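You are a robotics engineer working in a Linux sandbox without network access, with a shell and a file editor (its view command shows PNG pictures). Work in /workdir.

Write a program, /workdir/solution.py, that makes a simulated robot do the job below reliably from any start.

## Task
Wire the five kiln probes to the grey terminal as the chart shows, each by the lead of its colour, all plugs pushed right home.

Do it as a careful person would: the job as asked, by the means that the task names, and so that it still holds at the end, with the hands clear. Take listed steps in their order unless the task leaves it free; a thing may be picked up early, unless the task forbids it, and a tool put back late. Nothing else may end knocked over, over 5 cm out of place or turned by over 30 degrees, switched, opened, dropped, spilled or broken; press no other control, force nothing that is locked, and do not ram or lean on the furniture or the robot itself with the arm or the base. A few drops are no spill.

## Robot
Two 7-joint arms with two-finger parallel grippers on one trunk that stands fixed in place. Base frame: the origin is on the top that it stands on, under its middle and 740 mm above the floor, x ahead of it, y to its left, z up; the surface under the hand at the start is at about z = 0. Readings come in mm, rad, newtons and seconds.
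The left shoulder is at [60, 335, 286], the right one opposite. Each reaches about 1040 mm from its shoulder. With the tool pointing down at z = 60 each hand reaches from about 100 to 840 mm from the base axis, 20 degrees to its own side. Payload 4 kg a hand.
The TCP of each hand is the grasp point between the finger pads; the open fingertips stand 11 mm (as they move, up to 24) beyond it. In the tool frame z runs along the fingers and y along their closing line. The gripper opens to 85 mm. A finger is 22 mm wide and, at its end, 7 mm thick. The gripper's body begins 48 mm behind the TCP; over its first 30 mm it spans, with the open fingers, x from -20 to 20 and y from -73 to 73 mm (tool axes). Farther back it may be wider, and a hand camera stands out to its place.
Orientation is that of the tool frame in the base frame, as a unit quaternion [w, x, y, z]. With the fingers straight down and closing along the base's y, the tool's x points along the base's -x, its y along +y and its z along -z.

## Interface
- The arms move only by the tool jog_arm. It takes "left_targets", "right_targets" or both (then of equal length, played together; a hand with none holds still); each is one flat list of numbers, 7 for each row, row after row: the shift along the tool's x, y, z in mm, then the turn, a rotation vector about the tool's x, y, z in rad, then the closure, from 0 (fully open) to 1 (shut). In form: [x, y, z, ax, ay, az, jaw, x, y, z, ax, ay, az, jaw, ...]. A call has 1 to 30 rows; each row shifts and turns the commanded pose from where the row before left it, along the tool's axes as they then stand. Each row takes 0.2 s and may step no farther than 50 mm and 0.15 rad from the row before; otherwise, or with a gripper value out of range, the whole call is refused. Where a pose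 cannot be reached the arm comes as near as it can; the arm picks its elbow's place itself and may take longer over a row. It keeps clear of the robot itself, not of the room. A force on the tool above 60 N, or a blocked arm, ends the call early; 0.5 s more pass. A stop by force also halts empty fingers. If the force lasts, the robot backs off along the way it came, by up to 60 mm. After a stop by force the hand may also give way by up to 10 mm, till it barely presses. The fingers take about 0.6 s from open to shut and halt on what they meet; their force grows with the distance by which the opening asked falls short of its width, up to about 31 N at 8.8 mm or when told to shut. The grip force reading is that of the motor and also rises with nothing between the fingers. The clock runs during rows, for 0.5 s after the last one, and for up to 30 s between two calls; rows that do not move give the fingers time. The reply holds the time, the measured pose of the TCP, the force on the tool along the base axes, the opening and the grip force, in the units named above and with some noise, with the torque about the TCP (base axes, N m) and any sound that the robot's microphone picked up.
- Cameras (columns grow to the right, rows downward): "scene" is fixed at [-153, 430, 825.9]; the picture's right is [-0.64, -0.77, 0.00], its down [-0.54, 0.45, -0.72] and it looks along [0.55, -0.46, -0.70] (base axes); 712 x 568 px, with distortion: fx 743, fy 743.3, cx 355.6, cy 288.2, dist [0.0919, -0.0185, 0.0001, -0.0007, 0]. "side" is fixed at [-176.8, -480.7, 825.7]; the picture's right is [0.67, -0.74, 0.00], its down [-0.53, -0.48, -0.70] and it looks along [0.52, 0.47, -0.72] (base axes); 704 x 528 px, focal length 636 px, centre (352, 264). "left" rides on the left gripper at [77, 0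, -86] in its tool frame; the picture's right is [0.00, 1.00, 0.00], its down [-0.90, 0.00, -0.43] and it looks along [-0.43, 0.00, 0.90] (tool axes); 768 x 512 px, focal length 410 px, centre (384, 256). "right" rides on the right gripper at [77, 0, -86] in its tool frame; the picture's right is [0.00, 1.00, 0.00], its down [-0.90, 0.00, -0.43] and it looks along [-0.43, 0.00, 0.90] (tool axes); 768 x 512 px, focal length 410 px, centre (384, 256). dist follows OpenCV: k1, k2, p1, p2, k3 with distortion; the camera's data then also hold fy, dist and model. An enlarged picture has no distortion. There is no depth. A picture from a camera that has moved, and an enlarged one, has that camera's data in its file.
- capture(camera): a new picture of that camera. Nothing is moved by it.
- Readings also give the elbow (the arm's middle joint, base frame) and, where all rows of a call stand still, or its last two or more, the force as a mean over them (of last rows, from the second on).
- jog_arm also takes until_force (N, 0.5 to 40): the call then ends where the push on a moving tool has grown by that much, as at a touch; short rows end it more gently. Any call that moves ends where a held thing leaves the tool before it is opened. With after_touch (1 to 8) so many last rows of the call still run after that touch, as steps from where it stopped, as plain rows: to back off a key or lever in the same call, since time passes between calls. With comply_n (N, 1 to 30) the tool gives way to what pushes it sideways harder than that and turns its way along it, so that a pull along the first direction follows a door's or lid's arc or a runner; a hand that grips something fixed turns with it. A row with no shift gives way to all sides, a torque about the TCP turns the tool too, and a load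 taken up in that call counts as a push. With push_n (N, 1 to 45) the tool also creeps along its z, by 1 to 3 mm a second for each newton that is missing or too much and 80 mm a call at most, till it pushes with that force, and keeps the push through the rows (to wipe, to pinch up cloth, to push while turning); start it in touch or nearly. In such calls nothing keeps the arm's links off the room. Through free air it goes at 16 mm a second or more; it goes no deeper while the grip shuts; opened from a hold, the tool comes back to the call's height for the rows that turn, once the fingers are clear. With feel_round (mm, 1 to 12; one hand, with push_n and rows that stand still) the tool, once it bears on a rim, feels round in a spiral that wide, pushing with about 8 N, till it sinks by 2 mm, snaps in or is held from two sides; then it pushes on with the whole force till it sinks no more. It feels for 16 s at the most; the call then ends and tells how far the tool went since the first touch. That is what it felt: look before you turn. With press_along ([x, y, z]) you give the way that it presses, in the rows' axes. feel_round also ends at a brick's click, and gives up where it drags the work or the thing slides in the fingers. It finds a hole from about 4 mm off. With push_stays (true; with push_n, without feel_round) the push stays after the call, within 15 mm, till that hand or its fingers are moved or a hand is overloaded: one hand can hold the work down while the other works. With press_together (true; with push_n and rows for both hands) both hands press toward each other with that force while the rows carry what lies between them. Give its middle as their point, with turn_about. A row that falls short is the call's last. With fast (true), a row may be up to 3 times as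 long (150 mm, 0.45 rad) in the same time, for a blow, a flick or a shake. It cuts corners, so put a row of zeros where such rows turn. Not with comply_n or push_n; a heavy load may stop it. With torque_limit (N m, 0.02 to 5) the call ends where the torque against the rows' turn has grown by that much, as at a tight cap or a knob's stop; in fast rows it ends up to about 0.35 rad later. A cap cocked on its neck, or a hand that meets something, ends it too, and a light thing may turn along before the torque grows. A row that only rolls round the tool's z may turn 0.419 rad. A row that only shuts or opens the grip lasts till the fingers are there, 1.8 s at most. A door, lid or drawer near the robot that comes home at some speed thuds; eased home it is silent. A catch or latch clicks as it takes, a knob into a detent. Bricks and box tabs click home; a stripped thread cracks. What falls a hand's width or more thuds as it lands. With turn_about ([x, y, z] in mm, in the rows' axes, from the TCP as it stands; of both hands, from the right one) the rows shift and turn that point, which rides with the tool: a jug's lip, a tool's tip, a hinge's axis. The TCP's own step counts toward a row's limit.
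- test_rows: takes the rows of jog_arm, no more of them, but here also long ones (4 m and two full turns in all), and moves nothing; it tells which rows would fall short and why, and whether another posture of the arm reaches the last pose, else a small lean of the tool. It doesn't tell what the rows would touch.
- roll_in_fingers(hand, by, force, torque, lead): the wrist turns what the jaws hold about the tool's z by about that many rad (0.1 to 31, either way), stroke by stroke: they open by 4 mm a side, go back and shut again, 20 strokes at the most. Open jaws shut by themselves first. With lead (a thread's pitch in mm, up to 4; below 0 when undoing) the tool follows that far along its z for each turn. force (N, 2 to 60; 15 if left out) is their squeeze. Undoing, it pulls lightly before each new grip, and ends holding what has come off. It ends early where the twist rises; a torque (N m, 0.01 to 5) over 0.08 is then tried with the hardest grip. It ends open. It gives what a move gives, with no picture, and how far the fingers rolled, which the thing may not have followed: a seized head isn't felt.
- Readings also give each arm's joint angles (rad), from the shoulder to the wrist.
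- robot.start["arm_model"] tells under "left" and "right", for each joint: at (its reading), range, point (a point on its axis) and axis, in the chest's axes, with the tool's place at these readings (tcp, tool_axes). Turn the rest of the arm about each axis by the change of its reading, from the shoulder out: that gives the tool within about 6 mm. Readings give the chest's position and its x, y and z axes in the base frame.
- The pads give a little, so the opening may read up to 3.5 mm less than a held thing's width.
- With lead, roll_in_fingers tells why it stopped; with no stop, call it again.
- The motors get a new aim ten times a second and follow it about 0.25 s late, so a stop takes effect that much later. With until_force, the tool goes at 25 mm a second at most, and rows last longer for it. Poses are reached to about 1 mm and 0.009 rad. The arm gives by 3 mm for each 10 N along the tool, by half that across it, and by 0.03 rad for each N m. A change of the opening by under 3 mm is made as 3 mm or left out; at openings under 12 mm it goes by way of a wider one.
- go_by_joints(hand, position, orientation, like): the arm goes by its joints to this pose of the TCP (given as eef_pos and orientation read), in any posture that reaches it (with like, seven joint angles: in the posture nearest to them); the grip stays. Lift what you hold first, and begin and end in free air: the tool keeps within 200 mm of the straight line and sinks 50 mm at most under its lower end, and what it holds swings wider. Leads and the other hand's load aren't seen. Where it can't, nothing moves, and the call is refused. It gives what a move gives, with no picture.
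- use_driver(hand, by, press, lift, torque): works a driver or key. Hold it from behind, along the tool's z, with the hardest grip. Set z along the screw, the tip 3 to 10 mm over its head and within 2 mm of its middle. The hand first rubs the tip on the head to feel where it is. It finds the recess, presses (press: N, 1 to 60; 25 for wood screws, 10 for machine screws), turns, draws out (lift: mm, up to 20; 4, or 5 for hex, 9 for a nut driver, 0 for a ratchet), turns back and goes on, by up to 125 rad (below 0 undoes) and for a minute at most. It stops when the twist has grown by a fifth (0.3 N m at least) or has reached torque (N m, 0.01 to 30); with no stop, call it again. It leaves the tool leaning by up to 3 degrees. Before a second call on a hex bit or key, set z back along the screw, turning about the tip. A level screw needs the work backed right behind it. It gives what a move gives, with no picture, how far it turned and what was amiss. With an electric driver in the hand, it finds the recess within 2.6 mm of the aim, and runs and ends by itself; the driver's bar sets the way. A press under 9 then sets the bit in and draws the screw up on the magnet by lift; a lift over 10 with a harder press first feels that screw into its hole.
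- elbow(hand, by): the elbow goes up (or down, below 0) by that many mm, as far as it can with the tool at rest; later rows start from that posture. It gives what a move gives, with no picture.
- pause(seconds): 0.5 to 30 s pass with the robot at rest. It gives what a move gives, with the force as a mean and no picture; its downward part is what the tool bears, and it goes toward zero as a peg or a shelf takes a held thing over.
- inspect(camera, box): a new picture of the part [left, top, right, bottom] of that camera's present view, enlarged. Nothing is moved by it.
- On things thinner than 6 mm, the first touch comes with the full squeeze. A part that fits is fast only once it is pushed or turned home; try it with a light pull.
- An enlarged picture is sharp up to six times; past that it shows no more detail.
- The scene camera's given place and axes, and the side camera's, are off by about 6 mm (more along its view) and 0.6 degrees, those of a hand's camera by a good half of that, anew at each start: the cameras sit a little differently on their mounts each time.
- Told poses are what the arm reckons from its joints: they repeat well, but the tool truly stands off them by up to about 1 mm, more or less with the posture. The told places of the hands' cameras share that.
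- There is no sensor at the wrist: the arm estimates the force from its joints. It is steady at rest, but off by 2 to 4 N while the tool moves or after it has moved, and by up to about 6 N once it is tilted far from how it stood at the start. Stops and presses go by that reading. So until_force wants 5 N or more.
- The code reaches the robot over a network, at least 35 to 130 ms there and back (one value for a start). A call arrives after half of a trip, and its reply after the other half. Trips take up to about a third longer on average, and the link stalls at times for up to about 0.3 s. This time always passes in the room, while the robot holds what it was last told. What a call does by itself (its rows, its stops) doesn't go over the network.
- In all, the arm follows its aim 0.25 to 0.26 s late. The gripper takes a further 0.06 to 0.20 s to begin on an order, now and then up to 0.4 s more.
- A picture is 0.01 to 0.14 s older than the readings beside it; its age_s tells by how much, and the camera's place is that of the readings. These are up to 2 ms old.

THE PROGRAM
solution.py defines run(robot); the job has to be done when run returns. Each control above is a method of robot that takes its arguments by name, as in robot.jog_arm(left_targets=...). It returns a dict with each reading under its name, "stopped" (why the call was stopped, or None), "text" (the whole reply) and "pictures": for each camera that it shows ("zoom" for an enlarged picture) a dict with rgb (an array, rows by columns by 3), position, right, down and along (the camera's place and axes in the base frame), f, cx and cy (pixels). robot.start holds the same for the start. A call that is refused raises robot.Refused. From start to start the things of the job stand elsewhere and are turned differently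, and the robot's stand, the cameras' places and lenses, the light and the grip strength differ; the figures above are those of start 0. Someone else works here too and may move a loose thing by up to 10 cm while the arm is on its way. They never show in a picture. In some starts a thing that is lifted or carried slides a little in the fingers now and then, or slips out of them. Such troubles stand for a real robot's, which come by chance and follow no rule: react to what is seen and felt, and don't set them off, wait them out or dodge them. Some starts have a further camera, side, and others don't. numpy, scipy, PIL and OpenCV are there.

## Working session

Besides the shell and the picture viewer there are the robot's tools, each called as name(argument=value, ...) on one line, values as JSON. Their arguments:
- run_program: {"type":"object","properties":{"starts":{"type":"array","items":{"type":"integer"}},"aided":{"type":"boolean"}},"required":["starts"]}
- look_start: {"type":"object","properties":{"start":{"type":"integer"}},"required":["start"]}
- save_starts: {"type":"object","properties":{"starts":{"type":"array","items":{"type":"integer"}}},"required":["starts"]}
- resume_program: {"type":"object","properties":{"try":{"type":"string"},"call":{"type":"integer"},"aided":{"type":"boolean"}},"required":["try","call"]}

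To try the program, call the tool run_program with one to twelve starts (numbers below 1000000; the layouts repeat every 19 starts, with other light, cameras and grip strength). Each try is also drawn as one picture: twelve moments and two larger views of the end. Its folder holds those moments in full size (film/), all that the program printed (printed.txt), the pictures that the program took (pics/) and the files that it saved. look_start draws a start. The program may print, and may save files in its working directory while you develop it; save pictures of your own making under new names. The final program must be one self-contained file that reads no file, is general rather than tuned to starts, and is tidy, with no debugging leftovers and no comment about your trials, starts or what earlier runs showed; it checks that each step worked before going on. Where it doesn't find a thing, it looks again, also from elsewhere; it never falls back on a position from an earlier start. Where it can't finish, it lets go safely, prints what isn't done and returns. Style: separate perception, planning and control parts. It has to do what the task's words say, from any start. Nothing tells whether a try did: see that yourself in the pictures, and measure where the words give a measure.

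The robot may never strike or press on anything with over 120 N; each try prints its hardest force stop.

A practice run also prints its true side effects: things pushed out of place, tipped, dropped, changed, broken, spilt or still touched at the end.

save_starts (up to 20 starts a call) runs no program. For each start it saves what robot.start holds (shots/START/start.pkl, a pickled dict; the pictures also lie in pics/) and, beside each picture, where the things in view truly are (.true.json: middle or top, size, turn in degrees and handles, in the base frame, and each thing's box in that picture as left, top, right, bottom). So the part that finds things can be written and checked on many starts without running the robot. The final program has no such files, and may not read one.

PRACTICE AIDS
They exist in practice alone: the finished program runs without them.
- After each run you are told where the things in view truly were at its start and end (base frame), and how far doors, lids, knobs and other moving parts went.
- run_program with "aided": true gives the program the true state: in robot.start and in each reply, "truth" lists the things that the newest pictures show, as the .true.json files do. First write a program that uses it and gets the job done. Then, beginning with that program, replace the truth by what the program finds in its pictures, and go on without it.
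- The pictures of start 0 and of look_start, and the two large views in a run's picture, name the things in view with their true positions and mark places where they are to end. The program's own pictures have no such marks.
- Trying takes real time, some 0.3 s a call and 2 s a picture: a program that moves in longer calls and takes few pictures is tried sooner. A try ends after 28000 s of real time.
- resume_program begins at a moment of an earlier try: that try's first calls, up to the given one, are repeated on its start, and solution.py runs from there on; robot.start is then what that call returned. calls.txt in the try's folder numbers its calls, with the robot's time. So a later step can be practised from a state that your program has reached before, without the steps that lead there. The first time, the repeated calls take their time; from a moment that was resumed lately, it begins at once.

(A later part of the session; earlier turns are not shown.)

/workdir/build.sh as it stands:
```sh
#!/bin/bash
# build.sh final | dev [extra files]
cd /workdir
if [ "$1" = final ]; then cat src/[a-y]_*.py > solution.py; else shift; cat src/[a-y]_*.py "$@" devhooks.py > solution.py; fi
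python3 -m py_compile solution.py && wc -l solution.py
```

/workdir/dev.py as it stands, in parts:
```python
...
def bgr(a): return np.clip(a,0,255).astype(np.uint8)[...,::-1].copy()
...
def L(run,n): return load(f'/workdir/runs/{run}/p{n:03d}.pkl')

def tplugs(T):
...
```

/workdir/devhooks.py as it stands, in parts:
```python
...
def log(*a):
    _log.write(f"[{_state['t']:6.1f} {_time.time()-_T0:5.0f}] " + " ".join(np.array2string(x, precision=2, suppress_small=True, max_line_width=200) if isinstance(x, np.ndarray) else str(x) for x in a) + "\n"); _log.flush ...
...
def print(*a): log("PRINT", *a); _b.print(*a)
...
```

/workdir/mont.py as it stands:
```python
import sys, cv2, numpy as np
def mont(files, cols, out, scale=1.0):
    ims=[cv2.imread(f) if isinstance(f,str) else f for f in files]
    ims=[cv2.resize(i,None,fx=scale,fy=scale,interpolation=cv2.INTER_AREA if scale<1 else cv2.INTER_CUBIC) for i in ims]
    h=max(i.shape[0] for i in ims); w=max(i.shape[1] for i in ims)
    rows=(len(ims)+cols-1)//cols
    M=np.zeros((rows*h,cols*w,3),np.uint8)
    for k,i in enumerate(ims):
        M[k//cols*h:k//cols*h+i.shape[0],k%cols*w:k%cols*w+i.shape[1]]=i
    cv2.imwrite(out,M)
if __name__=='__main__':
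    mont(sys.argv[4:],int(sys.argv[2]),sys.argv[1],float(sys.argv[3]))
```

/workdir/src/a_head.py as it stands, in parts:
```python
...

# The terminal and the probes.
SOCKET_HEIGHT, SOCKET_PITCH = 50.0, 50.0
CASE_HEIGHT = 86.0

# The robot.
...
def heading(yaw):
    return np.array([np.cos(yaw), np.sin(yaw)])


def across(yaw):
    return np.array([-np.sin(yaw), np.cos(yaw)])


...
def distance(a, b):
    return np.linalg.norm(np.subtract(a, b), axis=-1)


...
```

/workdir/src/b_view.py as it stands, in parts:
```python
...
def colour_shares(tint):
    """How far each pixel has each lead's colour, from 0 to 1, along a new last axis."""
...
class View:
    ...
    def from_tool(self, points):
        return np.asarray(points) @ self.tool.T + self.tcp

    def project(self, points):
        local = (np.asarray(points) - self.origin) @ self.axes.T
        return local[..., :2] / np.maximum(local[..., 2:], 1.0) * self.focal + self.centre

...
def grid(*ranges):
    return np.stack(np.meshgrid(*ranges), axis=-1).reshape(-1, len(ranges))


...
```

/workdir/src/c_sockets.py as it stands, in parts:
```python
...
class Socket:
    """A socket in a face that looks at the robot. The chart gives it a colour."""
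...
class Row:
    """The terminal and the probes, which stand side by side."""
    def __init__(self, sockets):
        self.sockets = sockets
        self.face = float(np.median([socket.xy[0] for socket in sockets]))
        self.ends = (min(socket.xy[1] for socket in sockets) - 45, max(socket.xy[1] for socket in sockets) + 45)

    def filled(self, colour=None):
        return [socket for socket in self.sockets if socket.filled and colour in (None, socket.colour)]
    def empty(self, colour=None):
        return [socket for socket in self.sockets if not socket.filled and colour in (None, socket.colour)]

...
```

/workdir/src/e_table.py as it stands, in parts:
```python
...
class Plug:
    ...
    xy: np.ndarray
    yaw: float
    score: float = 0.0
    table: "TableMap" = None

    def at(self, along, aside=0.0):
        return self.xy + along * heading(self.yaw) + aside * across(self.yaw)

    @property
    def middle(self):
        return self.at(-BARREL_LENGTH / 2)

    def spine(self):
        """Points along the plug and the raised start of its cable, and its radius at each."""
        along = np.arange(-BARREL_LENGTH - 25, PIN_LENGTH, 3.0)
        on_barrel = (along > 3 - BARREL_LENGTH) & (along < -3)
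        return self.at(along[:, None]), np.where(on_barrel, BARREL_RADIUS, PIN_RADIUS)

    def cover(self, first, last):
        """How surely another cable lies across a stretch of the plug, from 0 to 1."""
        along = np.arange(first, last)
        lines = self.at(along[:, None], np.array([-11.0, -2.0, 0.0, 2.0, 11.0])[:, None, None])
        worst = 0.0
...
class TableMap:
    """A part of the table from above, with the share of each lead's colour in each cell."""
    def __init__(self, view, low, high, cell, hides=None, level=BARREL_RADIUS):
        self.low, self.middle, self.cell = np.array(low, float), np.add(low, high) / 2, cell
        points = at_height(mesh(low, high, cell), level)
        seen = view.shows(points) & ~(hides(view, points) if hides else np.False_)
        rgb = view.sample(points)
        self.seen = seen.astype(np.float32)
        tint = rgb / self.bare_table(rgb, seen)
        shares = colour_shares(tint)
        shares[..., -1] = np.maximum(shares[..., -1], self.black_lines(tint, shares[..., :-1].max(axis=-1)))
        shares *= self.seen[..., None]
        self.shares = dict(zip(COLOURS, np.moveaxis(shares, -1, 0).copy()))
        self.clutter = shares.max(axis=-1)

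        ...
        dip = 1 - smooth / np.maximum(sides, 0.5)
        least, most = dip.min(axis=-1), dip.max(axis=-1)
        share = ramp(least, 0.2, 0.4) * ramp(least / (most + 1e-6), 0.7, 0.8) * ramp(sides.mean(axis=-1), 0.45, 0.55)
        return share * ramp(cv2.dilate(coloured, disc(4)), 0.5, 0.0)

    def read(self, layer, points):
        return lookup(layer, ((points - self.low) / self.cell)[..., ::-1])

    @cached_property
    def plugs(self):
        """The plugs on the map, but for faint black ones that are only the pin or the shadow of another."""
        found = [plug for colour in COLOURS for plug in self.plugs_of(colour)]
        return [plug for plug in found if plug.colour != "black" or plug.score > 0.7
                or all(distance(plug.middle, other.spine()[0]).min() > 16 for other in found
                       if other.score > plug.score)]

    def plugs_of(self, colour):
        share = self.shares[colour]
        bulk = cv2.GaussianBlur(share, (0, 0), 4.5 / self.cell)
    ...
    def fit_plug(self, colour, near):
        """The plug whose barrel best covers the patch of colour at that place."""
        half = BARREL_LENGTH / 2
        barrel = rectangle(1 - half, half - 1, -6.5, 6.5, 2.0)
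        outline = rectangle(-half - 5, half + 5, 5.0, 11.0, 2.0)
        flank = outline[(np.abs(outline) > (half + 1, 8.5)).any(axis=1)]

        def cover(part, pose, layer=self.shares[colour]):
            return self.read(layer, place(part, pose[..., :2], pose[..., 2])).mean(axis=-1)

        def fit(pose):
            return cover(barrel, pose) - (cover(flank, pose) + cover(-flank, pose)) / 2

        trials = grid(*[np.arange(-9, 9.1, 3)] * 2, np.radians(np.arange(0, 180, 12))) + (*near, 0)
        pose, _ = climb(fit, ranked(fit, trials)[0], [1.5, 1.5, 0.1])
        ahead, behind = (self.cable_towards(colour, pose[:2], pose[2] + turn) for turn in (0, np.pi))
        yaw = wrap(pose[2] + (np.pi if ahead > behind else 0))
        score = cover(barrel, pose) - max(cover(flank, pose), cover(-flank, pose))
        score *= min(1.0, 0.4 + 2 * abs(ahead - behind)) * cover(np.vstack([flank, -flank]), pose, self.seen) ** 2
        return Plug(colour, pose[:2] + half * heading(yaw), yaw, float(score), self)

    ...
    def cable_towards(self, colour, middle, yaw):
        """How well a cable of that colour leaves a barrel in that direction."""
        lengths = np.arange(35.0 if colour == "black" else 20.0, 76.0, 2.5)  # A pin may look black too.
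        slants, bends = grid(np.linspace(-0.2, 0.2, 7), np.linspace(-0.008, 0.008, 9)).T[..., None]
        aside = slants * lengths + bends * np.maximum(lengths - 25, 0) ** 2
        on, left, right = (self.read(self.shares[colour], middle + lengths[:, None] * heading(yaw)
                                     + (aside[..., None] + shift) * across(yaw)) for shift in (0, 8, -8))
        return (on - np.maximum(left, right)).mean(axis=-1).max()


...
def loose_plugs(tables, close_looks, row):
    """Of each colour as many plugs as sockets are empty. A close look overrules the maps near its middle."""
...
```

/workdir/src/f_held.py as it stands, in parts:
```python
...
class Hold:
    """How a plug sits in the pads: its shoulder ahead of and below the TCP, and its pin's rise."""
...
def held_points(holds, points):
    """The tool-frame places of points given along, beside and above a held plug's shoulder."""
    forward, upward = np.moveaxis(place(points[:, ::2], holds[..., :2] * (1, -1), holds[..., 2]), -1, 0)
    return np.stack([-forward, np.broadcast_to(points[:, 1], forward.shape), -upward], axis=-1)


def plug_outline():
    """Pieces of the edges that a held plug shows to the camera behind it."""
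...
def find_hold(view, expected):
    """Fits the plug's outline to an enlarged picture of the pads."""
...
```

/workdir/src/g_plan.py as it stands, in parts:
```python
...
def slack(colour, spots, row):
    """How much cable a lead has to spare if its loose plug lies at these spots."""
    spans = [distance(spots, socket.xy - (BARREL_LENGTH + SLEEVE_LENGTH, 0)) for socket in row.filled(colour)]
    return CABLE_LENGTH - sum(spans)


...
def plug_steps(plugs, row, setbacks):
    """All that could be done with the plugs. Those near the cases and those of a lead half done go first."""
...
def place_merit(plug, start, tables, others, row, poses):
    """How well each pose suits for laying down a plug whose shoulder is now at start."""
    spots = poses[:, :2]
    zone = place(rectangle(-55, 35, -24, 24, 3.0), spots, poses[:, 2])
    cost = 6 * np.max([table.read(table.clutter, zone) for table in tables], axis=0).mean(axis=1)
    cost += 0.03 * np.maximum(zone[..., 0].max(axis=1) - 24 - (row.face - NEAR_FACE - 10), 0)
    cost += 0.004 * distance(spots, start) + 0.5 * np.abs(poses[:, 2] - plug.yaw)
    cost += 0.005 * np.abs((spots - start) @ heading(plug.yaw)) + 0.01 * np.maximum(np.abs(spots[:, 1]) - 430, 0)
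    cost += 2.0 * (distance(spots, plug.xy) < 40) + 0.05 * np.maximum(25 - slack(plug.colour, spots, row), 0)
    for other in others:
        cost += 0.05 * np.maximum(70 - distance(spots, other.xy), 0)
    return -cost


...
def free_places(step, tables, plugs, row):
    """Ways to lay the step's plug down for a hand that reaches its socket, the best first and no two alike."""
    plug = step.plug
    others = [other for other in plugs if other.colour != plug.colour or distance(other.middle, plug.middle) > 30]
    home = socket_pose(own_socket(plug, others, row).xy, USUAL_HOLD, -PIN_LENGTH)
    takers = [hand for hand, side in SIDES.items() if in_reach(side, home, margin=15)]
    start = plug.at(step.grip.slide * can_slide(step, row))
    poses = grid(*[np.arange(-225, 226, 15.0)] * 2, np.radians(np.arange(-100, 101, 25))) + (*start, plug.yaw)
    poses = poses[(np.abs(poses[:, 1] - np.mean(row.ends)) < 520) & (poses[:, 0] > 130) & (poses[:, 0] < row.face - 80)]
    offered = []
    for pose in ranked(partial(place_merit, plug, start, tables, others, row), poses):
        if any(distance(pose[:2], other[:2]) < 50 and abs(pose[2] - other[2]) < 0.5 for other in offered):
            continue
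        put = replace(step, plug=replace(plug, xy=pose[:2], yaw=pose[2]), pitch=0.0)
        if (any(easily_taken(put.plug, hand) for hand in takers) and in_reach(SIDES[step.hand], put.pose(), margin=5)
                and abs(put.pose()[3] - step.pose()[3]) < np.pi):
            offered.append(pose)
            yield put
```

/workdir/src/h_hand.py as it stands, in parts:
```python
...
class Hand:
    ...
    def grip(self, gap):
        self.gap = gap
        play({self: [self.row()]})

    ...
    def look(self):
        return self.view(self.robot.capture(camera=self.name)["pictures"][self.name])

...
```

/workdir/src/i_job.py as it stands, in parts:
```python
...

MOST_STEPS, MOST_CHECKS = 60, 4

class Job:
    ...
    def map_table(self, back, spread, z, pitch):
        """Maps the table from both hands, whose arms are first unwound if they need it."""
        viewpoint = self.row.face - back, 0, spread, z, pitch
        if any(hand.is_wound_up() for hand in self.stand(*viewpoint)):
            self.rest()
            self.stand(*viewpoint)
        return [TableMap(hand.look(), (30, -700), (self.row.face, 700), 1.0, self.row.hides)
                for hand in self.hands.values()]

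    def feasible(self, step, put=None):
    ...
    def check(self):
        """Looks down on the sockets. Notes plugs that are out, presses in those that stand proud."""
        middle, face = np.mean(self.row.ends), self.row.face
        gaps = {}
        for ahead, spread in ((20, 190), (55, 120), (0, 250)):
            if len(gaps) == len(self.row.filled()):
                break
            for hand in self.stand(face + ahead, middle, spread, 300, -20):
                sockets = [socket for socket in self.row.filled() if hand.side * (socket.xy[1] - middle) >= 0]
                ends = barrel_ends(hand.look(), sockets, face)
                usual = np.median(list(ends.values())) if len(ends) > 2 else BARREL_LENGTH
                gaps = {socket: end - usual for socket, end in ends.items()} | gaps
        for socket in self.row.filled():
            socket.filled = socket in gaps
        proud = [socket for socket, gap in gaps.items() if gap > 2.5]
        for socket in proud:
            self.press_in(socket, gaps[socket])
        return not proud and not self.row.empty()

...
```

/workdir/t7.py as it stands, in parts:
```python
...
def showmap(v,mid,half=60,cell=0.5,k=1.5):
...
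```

```bash
cd /workdir && cp -r src src_v3 && python3 - <<'E'
import re
def sub(f,a,b):
    s=open(f).read(); assert s.count(a)==1,(f,a,s.count(a)); open(f,'w').write(s.replace(a,b))
sub('src/a_head.py','''# The terminal and the probes.
SOCKET_HEIGHT, SOCKET_PITCH = 50.0, 50.0
CASE_HEIGHT = 86.0
''','''# The terminal, the probes and the table.
SOCKET_HEIGHT, SOCKET_PITCH = 50.0, 50.0
CASE_HEIGHT = 86.0
TABLE_HALF_WIDTH = 610.0
''')
sub('src/c_sockets.py','''max(socket.xy[1] for socket in sockets) + 45)
''','''max(socket.xy[1] for socket in sockets) + 45)
        self.middle = sum(self.ends) / 2
''')
sub('src/e_table.py','''        shares = colour_shares(tint)
        shares[..., -1] = np.maximum''','''        self.shade = np.where(seen, tint.mean(axis=-1), 0.4).astype(np.float32)
        shares = colour_shares(tint)
        shares[..., -1] = np.maximum''')
sub('src/e_table.py','''        lengths = np.arange(35.0 if colour == "black" else 20.0, 76.0, 2.5)  # A pin may look black too.
        slants, bends = grid(np.linspace(-0.2, 0.2, 7), np.linspace(-0.008, 0.008, 9)).T[..., None]
        aside = slants * lengths + bends * np.maximum(lengths - 25, 0) ** 2
        on, left, right = (self.read(self.shares[colour], middle + lengths[:, None] * heading(yaw)
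                                     + (aside[..., None] + shift) * across(yaw)) for shift in (0, 8, -8))
        return (on - np.maximum(left, right)).mean(axis=-1).max()
''','''        lengths = np.arange(20.0, 76.0, 2.5)
        slants, bends = grid(np.linspace(-0.2, 0.2, 9), np.linspace(-0.008, 0.008, 9)).T[..., None]
        aside = slants * lengths + bends * np.maximum(lengths - 25, 0) ** 2
        lines = middle + lengths[:, None] * heading(yaw) + aside[..., None] * across(yaw)
        on, left, right = (self.read(self.shares[colour], lines + shift * across(yaw)) for shift in (0, 8, -8))
        fit = on - np.maximum(left, right)
        if colour != "black":
            return fit.mean(axis=-1).max()
        # A pin may pass for black, but it is never as dark as the cable.
        shade = self.read(self.shade, lines[:, lengths < 42]).mean(axis=-1).min()
        return fit[:, lengths > 34].mean(axis=-1).max() - 3 * min(shade, 0.45)
''')
sub('src/g_plan.py','''    cost += 2.0 * (distance(spots, plug.xy) < 40) + 0.05 * np.maximum(25 - slack(plug.colour, spots, row), 0)
''','''    cost += 2.0 * (distance(spots, plug.xy) < 40) + 0.05 * np.maximum(45 - slack(plug.colour, spots, row), 0)
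''')
sub('src/g_plan.py','''    poses = grid(*[np.arange(-225, 226, 15.0)] * 2, np.radians(np.arange(-100, 101, 25))) + (*start, plug.yaw)
    poses = poses[(np.abs(poses[:, 1] - np.mean(row.ends)) < 520) & (poses[:, 0] > 130) & (poses[:, 0] < row.face - 80)]
    offered = []
''','''    poses = grid(np.arange(132, row.face - 80, 15.0), row.middle + np.arange(-510, 511, 15.0),
                 plug.yaw + np.radians(np.arange(-100, 101, 25)))
    poses = poses[(distance(poses[:, :2], start) < 420) & (slack(plug.colour, poses[:, :2], row) > 10)]
    offered = []
''')
sub('src/i_job.py','''MOST_STEPS, MOST_CHECKS = 60, 4''','''MOST_STEPS, MOST_CHECKS = 90, 4''')
sub('src/i_job.py','''        return [TableMap(hand.look(), (30, -700), (self.row.face, 700), 1.0, self.row.hides)
                for hand in self.hands.values()]
''','''        low, high = (30, self.row.middle - TABLE_HALF_WIDTH), (self.row.face, self.row.middle + TABLE_HALF_WIDTH)
        return [TableMap(hand.look(), low, high, 1.0, self.row.hides) for hand in self.hands.values()]
''')
sub('src/i_job.py','''        middle, face = np.mean(self.row.ends), self.row.face''','''        middle, face = self.row.middle, self.row.face''')
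E
cat > t24.py <<'E'
# full-map check of plug finding on runs 010/012/013: flips, ghosts, misses
import re,sys,glob
import dev
from dev import *
src=sys.argv[1]
exec(''.join(open(f).read() for f in sorted(glob.glob(f'/workdir/{src}/[a-y]_*.py'))))
tot=Counter(); G=[]
for f in sorted(sum((glob.glob(f'runs/{p}*/log.txt') for p in sys.argv[2:]),[])):
    r=f.split('/')[1]; txt=open(f).read()
    m=re.search(r'ROW (\S+) (.*)',txt)
    if not m: continue
    S0=eval(m[2]); mid=(min(s[2] for s in S0)+max(s[2] for s in S0))/2
    ns=[(int(x),False) for x in re.findall(r'STEP.* p(\d+) \|',txt)][::2]
    ns=ns+[(n-1,False) for n,_ in ns]+[(n+1,True) for n,_ in ns]
    for n,close in ns:
        try: v=L(r,n)
        except Exception: continue
        if not v.truth or close!=(v.tcp[2]<200): continue
        row=Row([Socket(np.array(s[1:]),None,False,s[0]) for s in S0])
        tp=tplugs(v.truth)
        for col,c,d in tp:
            for s in row.sockets:
                if s.colour==col and c[2]>40 and distance(c[:2],s.xy)<15: s.filled=True
        if close:
            m0=(v.tcp+v.tool[:,2]*(v.tcp[2]-7.5)/-v.tool[2,2])[:2]; T=TableMap(v,m0-100,m0+100,0.5,row.hides)
        else: T=TableMap(v,(30,mid-610),(row.face,mid+610),1.0,row.hides)
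        for p in T.plugs:
            if close and distance(p.middle,m0)>45: continue
            k='black' if p.colour=='black' else 'col'
            if not row.empty(p.colour): continue
            cands=[t for t in tp if t[0]==p.colour]
            t=min(cands,key=lambda t:distance(t[1][:2],p.middle)) if cands else None
            if t is None or distance(t[1][:2],p.middle)>25:
                tot[k,close,'ghost']+=1; G.append(f'ghost {r} {n} {close} {p.colour} {p.middle.round()} {p.score:.2f}'); continue
            if (t[1][:2]-p.middle)@heading(p.yaw)<0: tot[k,close,'flip']+=1; G.append(f'flip {r} {n} {close} {p.colour} {p.middle.round()} {p.score:.2f}')
            else: tot[k,close,'ok']+=1; tot[k,close,'weak']+=p.score<0.6
print(sorted(tot.items())); open(f'ghosts_{src}.txt','w').write('\n'.join(G)+'\n')
E
(python3 t24.py src_v3 010 012 013 > o_v3.txt 2>&1 &) ; time python3 t24.py src 010 012 013; sleep 20; cat o_v3.txt; nproc
```

```text
2bash:  7710 Killed                     python3 t24.py src 010 012 013

real	3m16.956s
user	2m47.156s
sys	0m10.012s
```

```bash
cd /workdir && pkill -f t24.py; python3 - <<'E'
def sub(f,a,b):
    s=open(f).read(); assert s.count(a)==1,(f,a,s.count(a)); open(f,'w').write(s.replace(a,b))
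sub('src/e_table.py','''    @cached_property
    def plugs(self):
''','''    @property
    def plugs(self):
        return [replace(plug, table=self) for plug in self.sightings]

    @cached_property
    def sightings(self):
''')
sub('src/e_table.py','''yaw, float(score), self)''','''yaw, float(score))''')
sub('t24.py','''        for p in T.plugs:''','''        import gc; gc.collect()
        for p in T.plugs:''')
E
(python3 t24.py src_v3 010 012 013 > o_v3.txt 2>&1 &) ; time python3 t24.py src 010 012 013; sleep 20; cat o_v3.txt
```

```text
[(('black', False, 'ghost'), 22), (('black', False, 'ok'), 308), (('black', False, 'weak'), 15), (('black', True, 'ghost'), 3), (('black', True, 'ok'), 58), (('black', True, 'weak'), 1), (('col', False, 'flip'), 14), (('col', False, 'ghost'), 18), (('col', False, 'ok'), 2041), (('col', False, 'weak'), 125), (('col', True, 'ok'), 210), (('col', True, 'weak'), 0)]
[(('black', False, 'flip'), 8), (('black', False, 'ghost'), 4), (('black', False, 'ok'), 296), (('black', False, 'weak'), 18), (('black', True, 'flip'), 2), (('black', True, 'ghost'), 2), (('black', True, 'ok'), 56), (('black', True, 'weak'), 4), (('col', False, 'flip'), 14), (('col', False, 'ghost'), 18), (('col', False, 'ok'), 2041), (('col', False, 'weak'), 125), (('col', True, 'ok'), 210), (('col', True, 'weak'), 0)]
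real	5m41.492s
user	5m22.689s
sys	0m7.129s
```

```bash
cd /workdir && cat ghosts_src.txt; echo; grep black ghosts_src_v3.txt | grep ghost
```

```text
ghost 010_start0 10 False red [ 335. -252.] 0.40
ghost 010_start21 24 False red [364. 167.] 0.36
ghost 010_start21 16 False red [ 343. -243.] 0.37
ghost 010_start21 31 False red [322.  89.] 0.36
ghost 010_start22 59 False yellow [141. 274.] 0.36
ghost 010_start23 75 False black [ 337. -239.] 0.44
flip 010_start31 11 False red [233. 203.] 0.97
flip 010_start31 11 False blue [130. 279.] 0.62
ghost 010_start31 11 False black [  97. -364.] 0.51
flip 010_start31 17 False red [230. 283.] 0.60
flip 010_start31 17 False blue [130. 279.] 0.95
ghost 010_start31 17 False black [  96. -365.] 0.55
flip 010_start31 23 False blue [130. 278.] 0.63
ghost 010_start31 23 False black [  97. -364.] 0.48
flip 010_start31 30 False blue [131. 276.] 0.60
ghost 010_start31 30 False black [  94. -365.] 0.45
flip 010_start31 37 False red [128.  84.] 0.96
ghost 010_start31 37 False black [  96. -363.] 0.56
flip 010_start31 45 False blue [130. 278.] 0.89
ghost 010_start31 45 False black [  97. -365.] 0.58
flip 010_start31 52 False blue [130. 278.] 0.88
ghost 010_start31 52 False black [  96. -365.] 0.59
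flip 010_start31 58 False blue [129. 278.] 0.69
ghost 010_start31 58 False black [  95. -365.] 0.55
ghost 010_start31 58 False black [299.  40.] 0.45
flip 010_start31 65 False blue [130. 278.] 0.82
ghost 010_start31 65 False black [  96. -363.] 0.56
flip 010_start31 71 False blue [130. 278.] 0.83
ghost 010_start31 71 False black [  94. -365.] 0.54
ghost 010_start31 78 False black [  96. -365.] 0.53
ghost 010_start31 85 False black [  92. -368.] 0.56
ghost 010_start31 91 False black [  98. -363.] 0.53
ghost 010_start31 97 False black [  95. -365.] 0.51
ghost 010_start31 104 False black [  95. -363.] 0.50
ghost 010_start31 114 False black [267. 158.] 0.43
ghost 010_start31 128 False black [266. 157.] 0.45
ghost 010_start31 138 False black [  93. -366.] 0.54
ghost 010_start31 115 True black [277. 154.] 0.36
ghost 012_start39 10 False blue [ 256. -223.] 0.37
ghost 012_start39 24 False blue [ 256. -226.] 0.42
ghost 012_start39 38 False blue [ 258. -222.] 0.36
ghost 012_start45 53 False yellow [149. 229.] 0.36
ghost 012_start45 61 False yellow [150. 229.] 0.35
ghost 012_start48 11 False black [374. 226.] 0.43
ghost 012_start53 19 True black [299. -70.] 0.56
ghost 012_start54 10 False black [ 392. -243.] 0.37
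ghost 013_start40 10 False red [ 419. -246.] 0.37
ghost 013_start42 26 True black [436. 558.] 0.36
ghost 013_start47 11 False yellow [203. 225.] 0.35
ghost 013_start47 10 False green [ 303. -231.] 0.41
ghost 013_start50 75 False red [205.  76.] 0.61
ghost 013_start58 11 False blue [309. 233.] 0.38
ghost 013_start58 17 False blue [310. 238.] 0.40
ghost 013_start58 25 False blue [310. 234.] 0.40
ghost 013_start58 31 False blue [ 250. -223.] 0.36
flip 013_start63 18 False green [399. 215.] 0.95
flip 013_start63 31 False green [407. 224.] 0.95

ghost 010_start23 75 False black [ 337. -239.] 0.44
ghost 010_start31 58 False black [299.  40.] 0.45
ghost 012_start48 11 False black [374. 226.] 0.43
ghost 012_start53 19 True black [299. -70.] 0.57
ghost 012_start54 10 False black [ 392. -243.] 0.37
ghost 013_start42 26 True black [436. 558.] 0.36
```

```bash
cd /workdir && cat > t19.py <<'E'
from dev import *
from t7 import showmap
ims=[]
for r,n,m in (('010_start31',11,(233,203)),('010_start31',17,(130,279)),('010_start31',37,(128,84)),('013_start63',18,(399,215)),('010_start31',45,(100,-365)),('013_start50',75,(205,76))):
    print(r,n); v=L(r,n); ims.append(showmap(v,np.array(m,float),half=70,k=1.2))
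    print([(t[0],t[1]) for t in tplugs(v.truth) if distance(t[1][:2],m)<50])
mont(ims,2,'view/a.png')
E
python3 t19.py
```

```text
010_start31 11
   red [233.1 217.4] 89 0.98 cover 0.00
[('red', array([234., 199.,   7.]))]
010_start31 17
   blue [130.6 294.3] 88 0.97 cover 0.00
[('blue', array([133., 274.,   7.]))]
010_start31 37
   red [123.3  97.6] 109 0.98 cover 0.00
[('red', array([127.,  83.,   8.]))]
013_start63 18
   green [392.8 228.5] 115 0.97 cover 0.00
   black [481.3 240. ] 74 0.35 cover 0.00
[('green', array([398., 214.,   8.]))]
010_start31 45
   black [ 109.  -352.6] 44 0.53 cover 0.00
[]
013_start50 75
   red [221.1 105.5] 60 0.69 cover 1.00
   yellow [195.8  99.1] 169 0.45 cover 0.56
[('red', array([220.,  98.,   8.]))]
```

View /workdir/view/a.png

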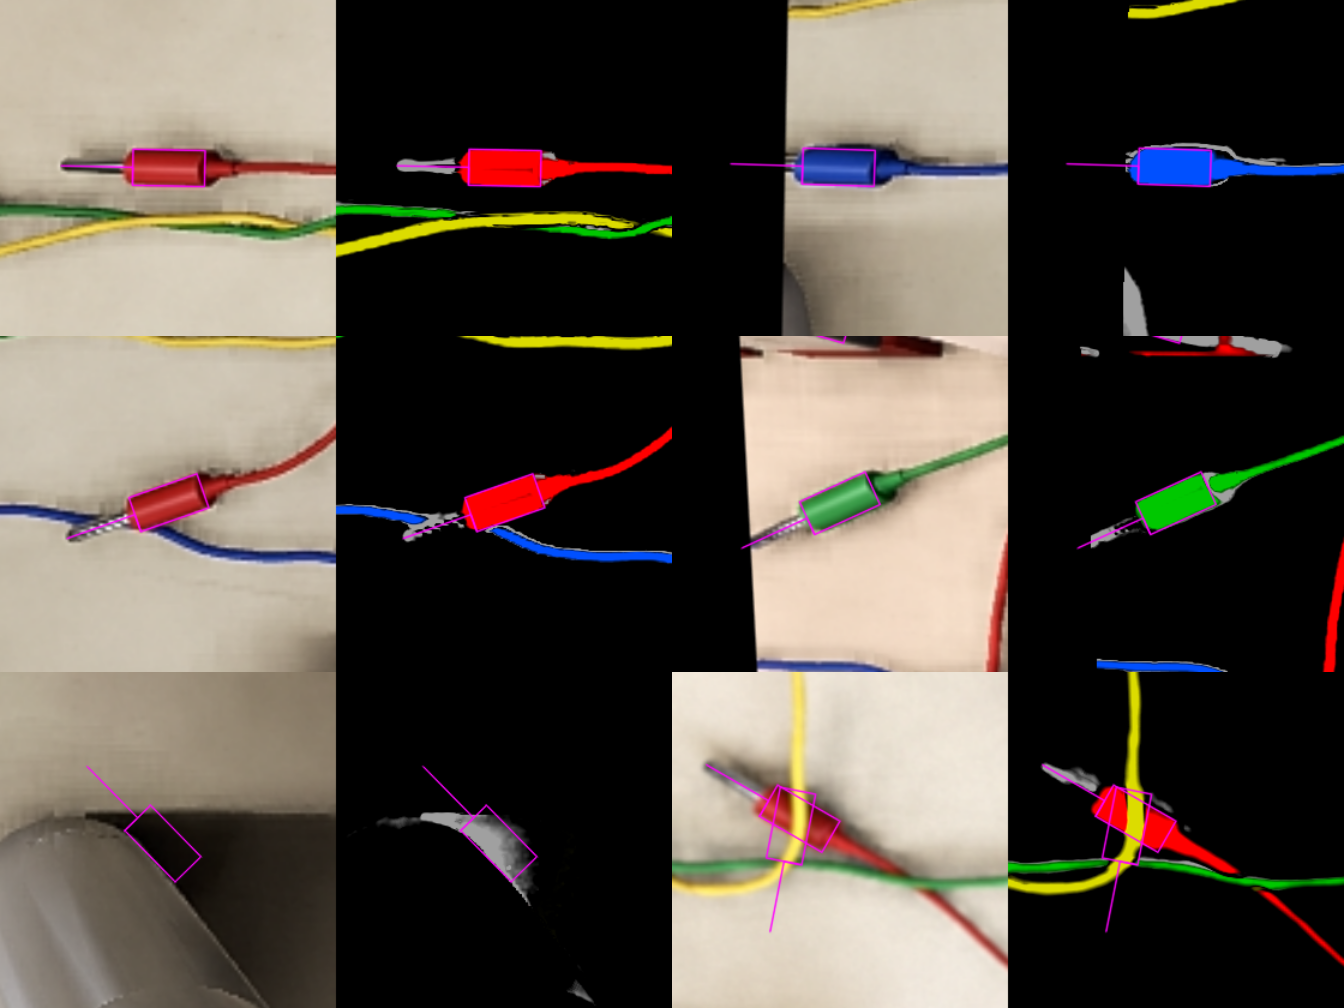

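```bash
cd /workdir && cat > t25.py <<'E'
import re
from dev import *
r='013_start50'; txt=open(f'runs/{r}/log.txt').read()
S0=eval(re.search(r'ROW (\S+) (.*)',txt)[2])
for l in [l for l in txt.split('\n') if ' STEP ' in l and 'None' in l][::3]:
    n=int(re.search(r' p(\d+) \|',l)[1]); vs=[L(r,n-1),L(r,n)]
    row=Row([Socket(np.array(s[1:]),None,False,s[0]) for s in S0])
    for col,c,d in sum((tplugs(v.truth) for v in vs),[]):
        for s in row.sockets:
            if s.colour==col and c[2]>40 and distance(c[:2],s.xy)<15: s.filled=True
    tables=[TableMap(v,(30,row.middle-610),(row.face,row.middle+610),1.0,row.hides) for v in vs]
    plugs=loose_plugs(tables,[],row)
    steps=sorted((s for s in plug_steps(plugs,row,Counter()) if not s.socket),key=lambda s:s.cost)
    if not steps: continue
    s=steps[0]; t=time.time(); P=list(islice(free_places(s,tables,plugs,row),15))
    print(n,s.hand,s.plug.colour,s.grip.name,s.plug.xy.round(),round(np.degrees(s.plug.yaw)),'->',len(P),[(*p.plug.xy.round().tolist(),round(np.degrees(p.plug.yaw))) for p in P[:3]],'%.1fs'%(time.time()-t))
E
python3 t25.py; ./build.sh dev; awk 'length>120' src/*.py
cat > mem.sh <<'E'
#!/bin/bash
while true; do echo "$(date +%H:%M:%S) $(free -m | awk '/Mem/{print $3}') $(ps -eo rss --sort=-rss | sed -n 2,9p | awk '{printf "%d ", $1/1024}')"; sleep 30; done > /workdir/mem.txt
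E
chmod +x mem.sh; (setsid ./mem.sh >/dev/null 2>&1 &)
```

```text
11 left black ends [304. 361.] 93 -> 15 [(162.0, 81.0, 93), (162.0, 21.0, 93), (267.0, 141.0, 93)] 0.3s
23 left black ends [283. 258.] 73 -> 15 [(162.0, 66.0, 73), (162.0, 6.0, 73), (207.0, 96.0, 73)] 0.2s
43 left yellow ends [273. 526.] 118 -> 4 [(222.0, 111.0, 93), (222.0, 111.0, 143), (267.0, 141.0, 93)] 0.2s
52 left yellow ends [268. 508.] 148 -> 4 [(222.0, 96.0, 98), (222.0, 96.0, 148), (267.0, 141.0, 98)] 0.2s
72 left red ends [249. 203.] 90 -> 15 [(207.0, 96.0, 90), (162.0, 66.0, 90), (207.0, 36.0, 90)] 0.3s
99 left green barrel [214.  69.] 17 -> 15 [(192.0, 21.0, 17), (162.0, -24.0, 17), (207.0, -129.0, 17)] 0.1s
126 right red ends [218. 184.] 76 -> 15 [(162.0, 66.0, 76), (132.0, 21.0, 76), (147.0, 51.0, 26)] 0.3s
145 left red ends [190. 121.] 90 -> 15 [(147.0, 66.0, 90), (132.0, 66.0, 140), (162.0, 6.0, 90)] 0.2s
162 right blue barrel [124. 144.] 96 -> 15 [(162.0, 81.0, 96), (132.0, 36.0, 96), (132.0, 66.0, 146)] 0.1s
1644 solution.py
```

run_program(starts=[125,126,127,132,118,117])

```text
start 125: the program ran to its end; ended at 827 s after 371 calls; force stops 0; side effects: none; picture: runs/014_start125/film.png
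truly, at the start (base frame, mm): red lead middle [344.0, -94.0, 3.0]; red plug middle [343.0, 166.0, 7.0], turned -3.0 degrees; red plug middle [336.0, -353.0, 7.0], turned 179.0 degrees; yellow lead middle [195.0, -23.0, 3.0]; yellow plug middle [189.0, 236.0, 7.0], turned -179.0 degrees; yellow plug middle [202.0, -283.0, 7.0], turned 2.0 degrees; green lead middle [339.0, 15.0, 3.0]; green plug middle [396.0, 269.0, 7.0], turned 167.0 degrees; green plug middle [282.0, -238.0, 7.0], turned -12.0 degrees; black lead middle [384.0, -118.0, 3.0]; black plug middle [377.0, 142.0, 7.0], turned -179.0 degrees; black plug middle [393.0, -378.0, 7.0], turned 2.0 degrees; blue lead middle [232.0, -121.0, 3.0]; blue plug middle [261.0, 137.0, 7.0], turned -6.0 degrees; blue plug middle [202.0, -380.0, 7.0], turned 173.0 degrees; wiring chart middle [691.0, -180.0, 133.0], turned -96.0 degrees
truly, at the end (base frame, mm): red lead middle [381.0, 51.0, 38.0]; red plug middle [455.0, 250.0, 50.0], turned 90.0 degrees; red plug middle [455.0, -50.0, 50.0], turned -91.0 degrees; yellow lead middle [332.0, 40.0, 25.0]; yellow plug middle [455.0, 175.0, 50.0], turned 90.0 degrees; yellow plug middle [455.0, -100.0, 50.0], turned 92.0 degrees; green lead middle [349.0, 29.0, 34.0]; green plug middle [455.0, 100.0, 50.0], turned -91.0 degrees; green plug middle [455.0, 0.0, 50.0], turned -95.0 degrees; black lead middle [362.0, -193.0, 38.0]; black plug middle [455.0, -200.0, 50.0], turned -89.0 degrees; black plug middle [455.0, -315.0, 50.0], turned 90.0 degrees; blue lead middle [362.0, -239.0, 32.0]; blue plug middle [455.0, -150.0, 50.0], turned -89.0 degrees; blue plug middle [455.0, -420.0, 50.0], turned -92.0 degrees; wiring chart middle [691.0, -180.0, 133.0], turned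 -96.0 degrees
The green plug needs another try: it sits badly in the fingers.
All five probes are wired.

start 126: the program ran to its end; ended at 1407 s after 577 calls; force stops 0; side effects: none; picture: runs/014_start126/film.png
truly, at the start (base frame, mm): red lead middle [231.0, -60.0, 3.0]; red plug middle [234.0, 199.0, 7.0], turned 178.0 degrees; red plug middle [234.0, -320.0, 7.0], turned 1.0 degrees; yellow lead middle [201.0, 179.0, 4.0]; yellow plug middle [202.0, 438.0, 7.0], turned -2.0 degrees; yellow plug middle [219.0, -77.0, 8.0], turned -153.0 degrees; green lead middle [209.0, 42.0, 4.0]; green plug middle [217.0, 299.0, 7.0], turned -3.0 degrees; green plug middle [206.0, -215.0, 7.0], turned -175.0 degrees; black lead middle [322.0, 97.0, 3.0]; black plug middle [307.0, 357.0, 7.0], turned -177.0 degrees; black plug middle [340.0, -162.0, 7.0], turned 4.0 degrees; blue lead middle [121.0, 14.0, 3.0]; blue plug middle [133.0, 274.0, 7.0], turned -2.0 degrees; blue plug middle [108.0, -246.0, 7.0], turned 177.0 degrees; wiring chart middle [606.0, -15.0, 133.0], turned -93.0 degrees
truly, at the end (base frame, mm): red lead middle [296.0, 229.0, 32.0]; red plug middle [355.0, 400.0, 50.0], turned -90.0 degrees; red plug middle [355.0, 100.0, 50.0], turned -90.0 degrees; yellow lead middle [256.0, 195.0, 32.0]; yellow plug middle [355.0, 325.0, 50.0], turned 90.0 degrees; yellow plug middle [355.0, 50.0, 50.0], turned -91.0 degrees; green lead middle [262.0, 235.0, 21.0]; green plug middle [355.0, 250.0, 50.0], turned 90.0 degrees; green plug middle [355.0, 150.0, 50.0], turned -90.0 degrees; black lead middle [263.0, -28.0, 26.0]; black plug middle [355.0, -50.0, 50.0], turned -90.0 degrees; black plug middle [355.0, -165.0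, 50.0], turned -90.0 degrees; blue lead middle [231.0, -136.0, 23.0]; blue plug middle [355.0, 0.0, 50.0], turned -88.0 degrees; blue plug middle [355.0, -270.0, 50.0], turned -93.0 degrees; wiring chart middle [606.0, -15.0, 133.0], turned -93.0 degrees
The yellow plug needs another try: it sits badly in the fingers.
The red plug needs another try: the arm didn't get there.
The red plug needs another try: the arm didn't get there.
The red plug needs another try: it sits badly in the fingers.
The green plug needs another try: the hand was held back.
All five probes are wired.

start 127: the program ran to its end; ended at 643 s after 296 calls; force stops 0; side effects: none; picture: runs/014_start127/film.png
truly, at the start (base frame, mm): red lead middle [298.0, -134.0, 4.0]; red plug middle [311.0, 116.0, 7.0], turned -17.0 degrees; red plug middle [313.0, -388.0, 7.0], turned 177.0 degrees; yellow lead middle [124.0, 6.0, 3.0]; yellow plug middle [137.0, 266.0, 7.0], turned 177.0 degrees; yellow plug middle [112.0, -254.0, 7.0], turned -2.0 degrees; green lead middle [255.0, -166.0, 3.0]; green plug middle [251.0, 94.0, 7.0], turned -180.0 degrees; green plug middle [259.0, -426.0, 7.0], turned 1.0 degrees; black lead middle [316.0, -4.0, 3.0]; black plug middle [328.0, 250.0, 7.0], turned 1.0 degrees; black plug middle [234.0, -246.0, 8.0], turned 155.0 degrees; blue lead middle [198.0, -130.0, 3.0]; blue plug middle [184.0, 129.0, 7.0], turned 4.0 degrees; blue plug middle [212.0, -390.0, 7.0], turned -177.0 degrees; wiring chart middle [646.0, -120.0, 133.0], turned -89.0 degrees
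truly, at the end (base frame, mm): red lead middle [320.0, 110.0, 24.0]; red plug middle [405.0, 300.0, 50.0], turned -87.0 degrees; red plug middle [405.0, 0.0, 50.0], turned -91.0 degrees; yellow lead middle [283.0, 85.0, 28.0]; yellow plug middle [405.0, 225.0, 50.0], turned -91.0 degrees; yellow plug middle [405.0, -50.0, 50.0], turned -86.0 degrees; green lead middle [334.0, 28.0, 29.0]; green plug middle [405.0, 150.0, 50.0], turned 88.0 degrees; green plug middle [405.0, 50.0, 50.0], turned -90.0 degrees; black lead middle [333.0, -134.0, 23.0]; black plug middle [405.0, -150.0, 50.0], turned -90.0 degrees; black plug middle [405.0, -265.0, 50.0], turned -90.0 degrees; blue lead middle [294.0, -214.0, 23.0]; blue plug middle [405.0, -100.0, 50.0], turned -88.0 degrees; blue plug middle [405.0, -370.0, 50.0], turned 91.0 degrees; wiring chart middle [646.0, -120.0, 133.0], turned -89.0 degrees
The black plug needs another try: it sits badly in the fingers.
All five probes are wired.

start 132: the program ran to its end; ended at 771 s after 346 calls; force stops 0; side effects: none; picture: runs/014_start132/film.png
truly, at the start (base frame, mm): red lead middle [408.0, -245.0, 3.0]; red plug middle [427.0, 14.0, 7.0], turned -4.0 degrees; red plug middle [387.0, -504.0, 7.0], turned 175.0 degrees; yellow lead middle [173.0, -163.0, 3.0]; yellow plug middle [188.0, 96.0, 7.0], turned 176.0 degrees; yellow plug middle [158.0, -423.0, 7.0], turned -3.0 degrees; green lead middle [301.0, -120.0, 3.0]; green plug middle [296.0, 140.0, 7.0], turned -179.0 degrees; green plug middle [308.0, -379.0, 7.0], turned 2.0 degrees; black lead middle [407.0, -42.0, 3.0]; black plug middle [426.0, 218.0, 7.0], turned 176.0 degrees; black plug middle [390.0, -301.0,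 7.0], turned -3.0 degrees; blue lead middle [227.0, -205.0, 3.0]; blue plug middle [250.0, 54.0, 7.0], turned -5.0 degrees; blue plug middle [202.0, -464.0, 7.0], turned 174.0 degrees; wiring chart middle [694.0, -156.0, 133.0], turned -96.0 degrees
truly, at the end (base frame, mm): red lead middle [354.0, 72.0, 26.0]; red plug middle [455.0, 250.0, 50.0], turned 90.0 degrees; red plug middle [455.0, -50.0, 50.0], turned 100.0 degrees; yellow lead middle [336.0, 49.0, 19.0]; yellow plug middle [455.0, 175.0, 50.0], turned 88.0 degrees; yellow plug middle [455.0, -100.0, 50.0], turned -93.0 degrees; green lead middle [356.0, -3.0, 22.0]; green plug middle [455.0, 100.0, 50.0], turned 88.0 degrees; green plug middle [455.0, 0.0, 50.0], turned -92.0 degrees; black lead middle [359.0, -201.0, 24.0]; black plug middle [455.0, -200.0, 50.0], turned 89.0 degrees; black plug middle [455.0, -315.0, 50.0], turned 92.0 degrees; blue lead middle [335.0, -272.0, 22.0]; blue plug middle [455.0, -150.0, 50.0], turned -78.0 degrees; blue plug middle [455.0, -420.0, 50.0], turned -92.0 degrees; wiring chart middle [694.0, -156.0, 133.0], turned -96.0 degrees
The black plug needs another try: it sits badly in the fingers.
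All five probes are wired.

start 118: the program ran to its end; ended at 755 s after 341 calls; force stops 0; side effects: none; picture: runs/014_start118/film.png
truly, at the start (base frame, mm): red lead middle [339.0, -65.0, 3.0]; red plug middle [336.0, 195.0, 7.0], turned 1.0 degrees; red plug middle [340.0, -325.0, 7.0], turned 180.0 degrees; yellow lead middle [173.0, -54.0, 3.0]; yellow plug middle [182.0, 205.0, 7.0], turned 178.0 degrees; yellow plug middle [165.0, -314.0, 7.0], turned -1.0 degrees; green lead middle [381.0, -144.0, 3.0]; green plug middle [432.0, 98.0, 7.0], turned 146.0 degrees; green plug middle [416.0, -398.0, 7.0], turned 10.0 degrees; black lead middle [406.0, -31.0, 3.0]; black plug middle [411.0, 227.0, 7.0], turned 178.0 degrees; black plug middle [444.0, -281.0, 7.0], turned 23.0 degrees; blue lead middle [227.0, -151.0, 3.0]; blue plug middle [187.0, 106.0, 7.0], turned 9.0 degrees; blue plug middle [266.0, -408.0, 7.0], turned -172.0 degrees; wiring chart middle [714.0, -145.0, 133.0], turned -90.0 degrees
truly, at the end (base frame, mm): red lead middle [370.0, 57.0, 36.0]; red plug middle [455.0, 250.0, 50.0], turned -82.0 degrees; red plug middle [455.0, -50.0, 50.0], turned -91.0 degrees; yellow lead middle [333.0, 42.0, 24.0]; yellow plug middle [455.0, 175.0, 50.0], turned 83.0 degrees; yellow plug middle [455.0, -100.0, 50.0], turned -93.0 degrees; green lead middle [370.0, -20.0, 28.0]; green plug middle [455.0, 100.0, 50.0], turned 90.0 degrees; green plug middle [455.0, 0.0, 50.0], turned -91.0 degrees; black lead middle [358.0, -193.0, 26.0]; black plug middle [455.0, -200.0, 50.0], turned -90.0 degrees; black plug middle [455.0, -315.0, 50.0], turned 94.0 degrees; blue lead middle [331.0, -286.0, 23.0]; blue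 plug middle [455.0, -150.0, 50.0], turned -87.0 degrees; blue plug middle [455.0, -420.0, 50.0], turned -94.0 degrees; wiring chart middle [714.0, -145.0, 133.0], turned -90.0 degrees
All five probes are wired.

start 117: the program ran to its end; ended at 760 s after 325 calls; force stops 0; side effects: none; picture: runs/014_start117/film.png
truly, at the start (base frame, mm): red lead middle [288.0, -48.0, 3.0]; red plug middle [279.0, 211.0, 7.0], turned 2.0 degrees; red plug middle [295.0, -308.0, 7.0], turned -179.0 degrees; yellow lead middle [146.0, 50.0, 3.0]; yellow plug middle [142.0, 309.0, 7.0], turned -180.0 degrees; yellow plug middle [150.0, -211.0, 7.0], turned 1.0 degrees; green lead middle [246.0, 30.0, 3.0]; green plug middle [246.0, 290.0, 7.0], turned 179.0 degrees; green plug middle [246.0, -230.0, 7.0], turned 0.0 degrees; black lead middle [340.0, 119.0, 3.0]; black plug middle [355.0, 379.0, 7.0], turned 177.0 degrees; black plug middle [328.0, -140.0, 7.0], turned -2.0 degrees; blue lead middle [196.0, 111.0, 3.0]; blue plug middle [183.0, 370.0, 7.0], turned 3.0 degrees; blue plug middle [208.0, -149.0, 7.0], turned -178.0 degrees; wiring chart middle [646.0, 4.0, 133.0], turned -93.0 degrees
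truly, at the end (base frame, mm): red lead middle [338.0, 250.0, 23.0]; red plug middle [405.0, 400.0, 50.0], turned -89.0 degrees; red plug middle [405.0, 100.0, 50.0], turned -90.0 degrees; yellow lead middle [282.0, 192.0, 22.0]; yellow plug middle [405.0, 325.0, 50.0], turned -88.0 degrees; yellow plug middle [405.0, 50.0, 50.0], turned 92.0 degrees; green lead middle [288.0, 230.0, 21.0]; green plug middle [405.0, 250.0, 50.0], turned 88.0 degrees; green plug middle [405.0, 150.0, 50.0], turned -91.0 degrees; black lead middle [272.0, -81.0, 20.0]; black plug middle [405.0, -50.0, 50.0], turned -89.0 degrees; black plug middle [405.0, -165.0, 50.0], turned 94.0 degrees; blue lead middle [280.0, -137.0, 24.0]; blue plug middle [405.0, 0.0, 50.0], turned -89.0 degrees; blue plug middle [405.0, -270.0, 50.0], turned -92.0 degrees; wiring chart middle [646.0, 4.0, 133.0], turned -93.0 degrees
All five probes are wired.
```

View /workdir/runs/014_start126/film.png

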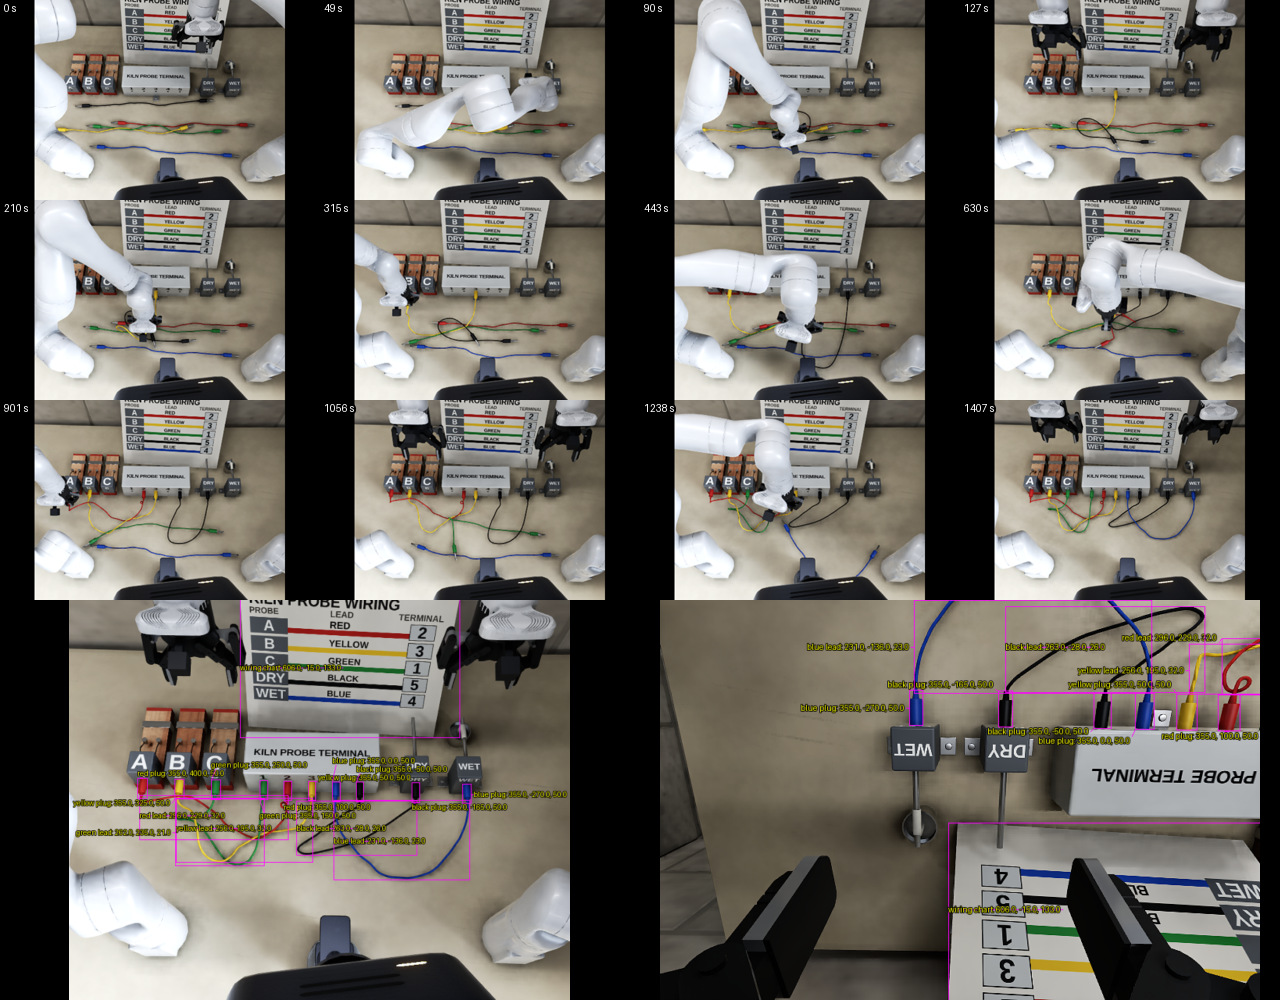

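```bash
cd /workdir && cat > t26.py <<'E'
import sys
from dev import *
def draw(r,n,prior,hold=None):
    v=L(r,n); h=hold or find_hold(v,Hold(*prior)); im=bgr(255*(v.rgb/255)**0.6)
    a,b=(v.project(v.from_tool(held_points(np.array([h.ahead,h.below,h.rise]),p))) for p in plug_outline())
    im2=im.copy()
    for p,q in zip(a,b): cv2.line(im2,tuple((p*16).astype(int)),tuple((q*16).astype(int)),(255,0,255),1,cv2.LINE_AA,4)
    print(r,n,np.round([h.ahead,h.below,np.degrees(h.rise),h.support],2),im.shape)
    o=np.hstack([im,im2]); return cv2.resize(o,None,fx=480/o.shape[0],fy=480/o.shape[0])
if __name__=='__main__':
    mont([draw('014_start127',13,(20.1,20.6)),draw('014_start132',40,(20.4,19.7)),draw('013_start56',43,(20.4,19.4)),draw('014_start126',83,(20.1,20.3))],2,'view/a.png')
E
python3 t26.py
```

```text
014_start127 13 [25.1  19.02 25.28  0.44] (512, 768, 3)
014_start132 40 [31.15 18.69 15.3   0.43] (512, 768, 3)
013_start56 43 [28.13 18.68 15.16  0.39] (512, 768, 3)
014_start126 83 [29.35 20.76  1.31  0.47] (512, 768, 3)
```

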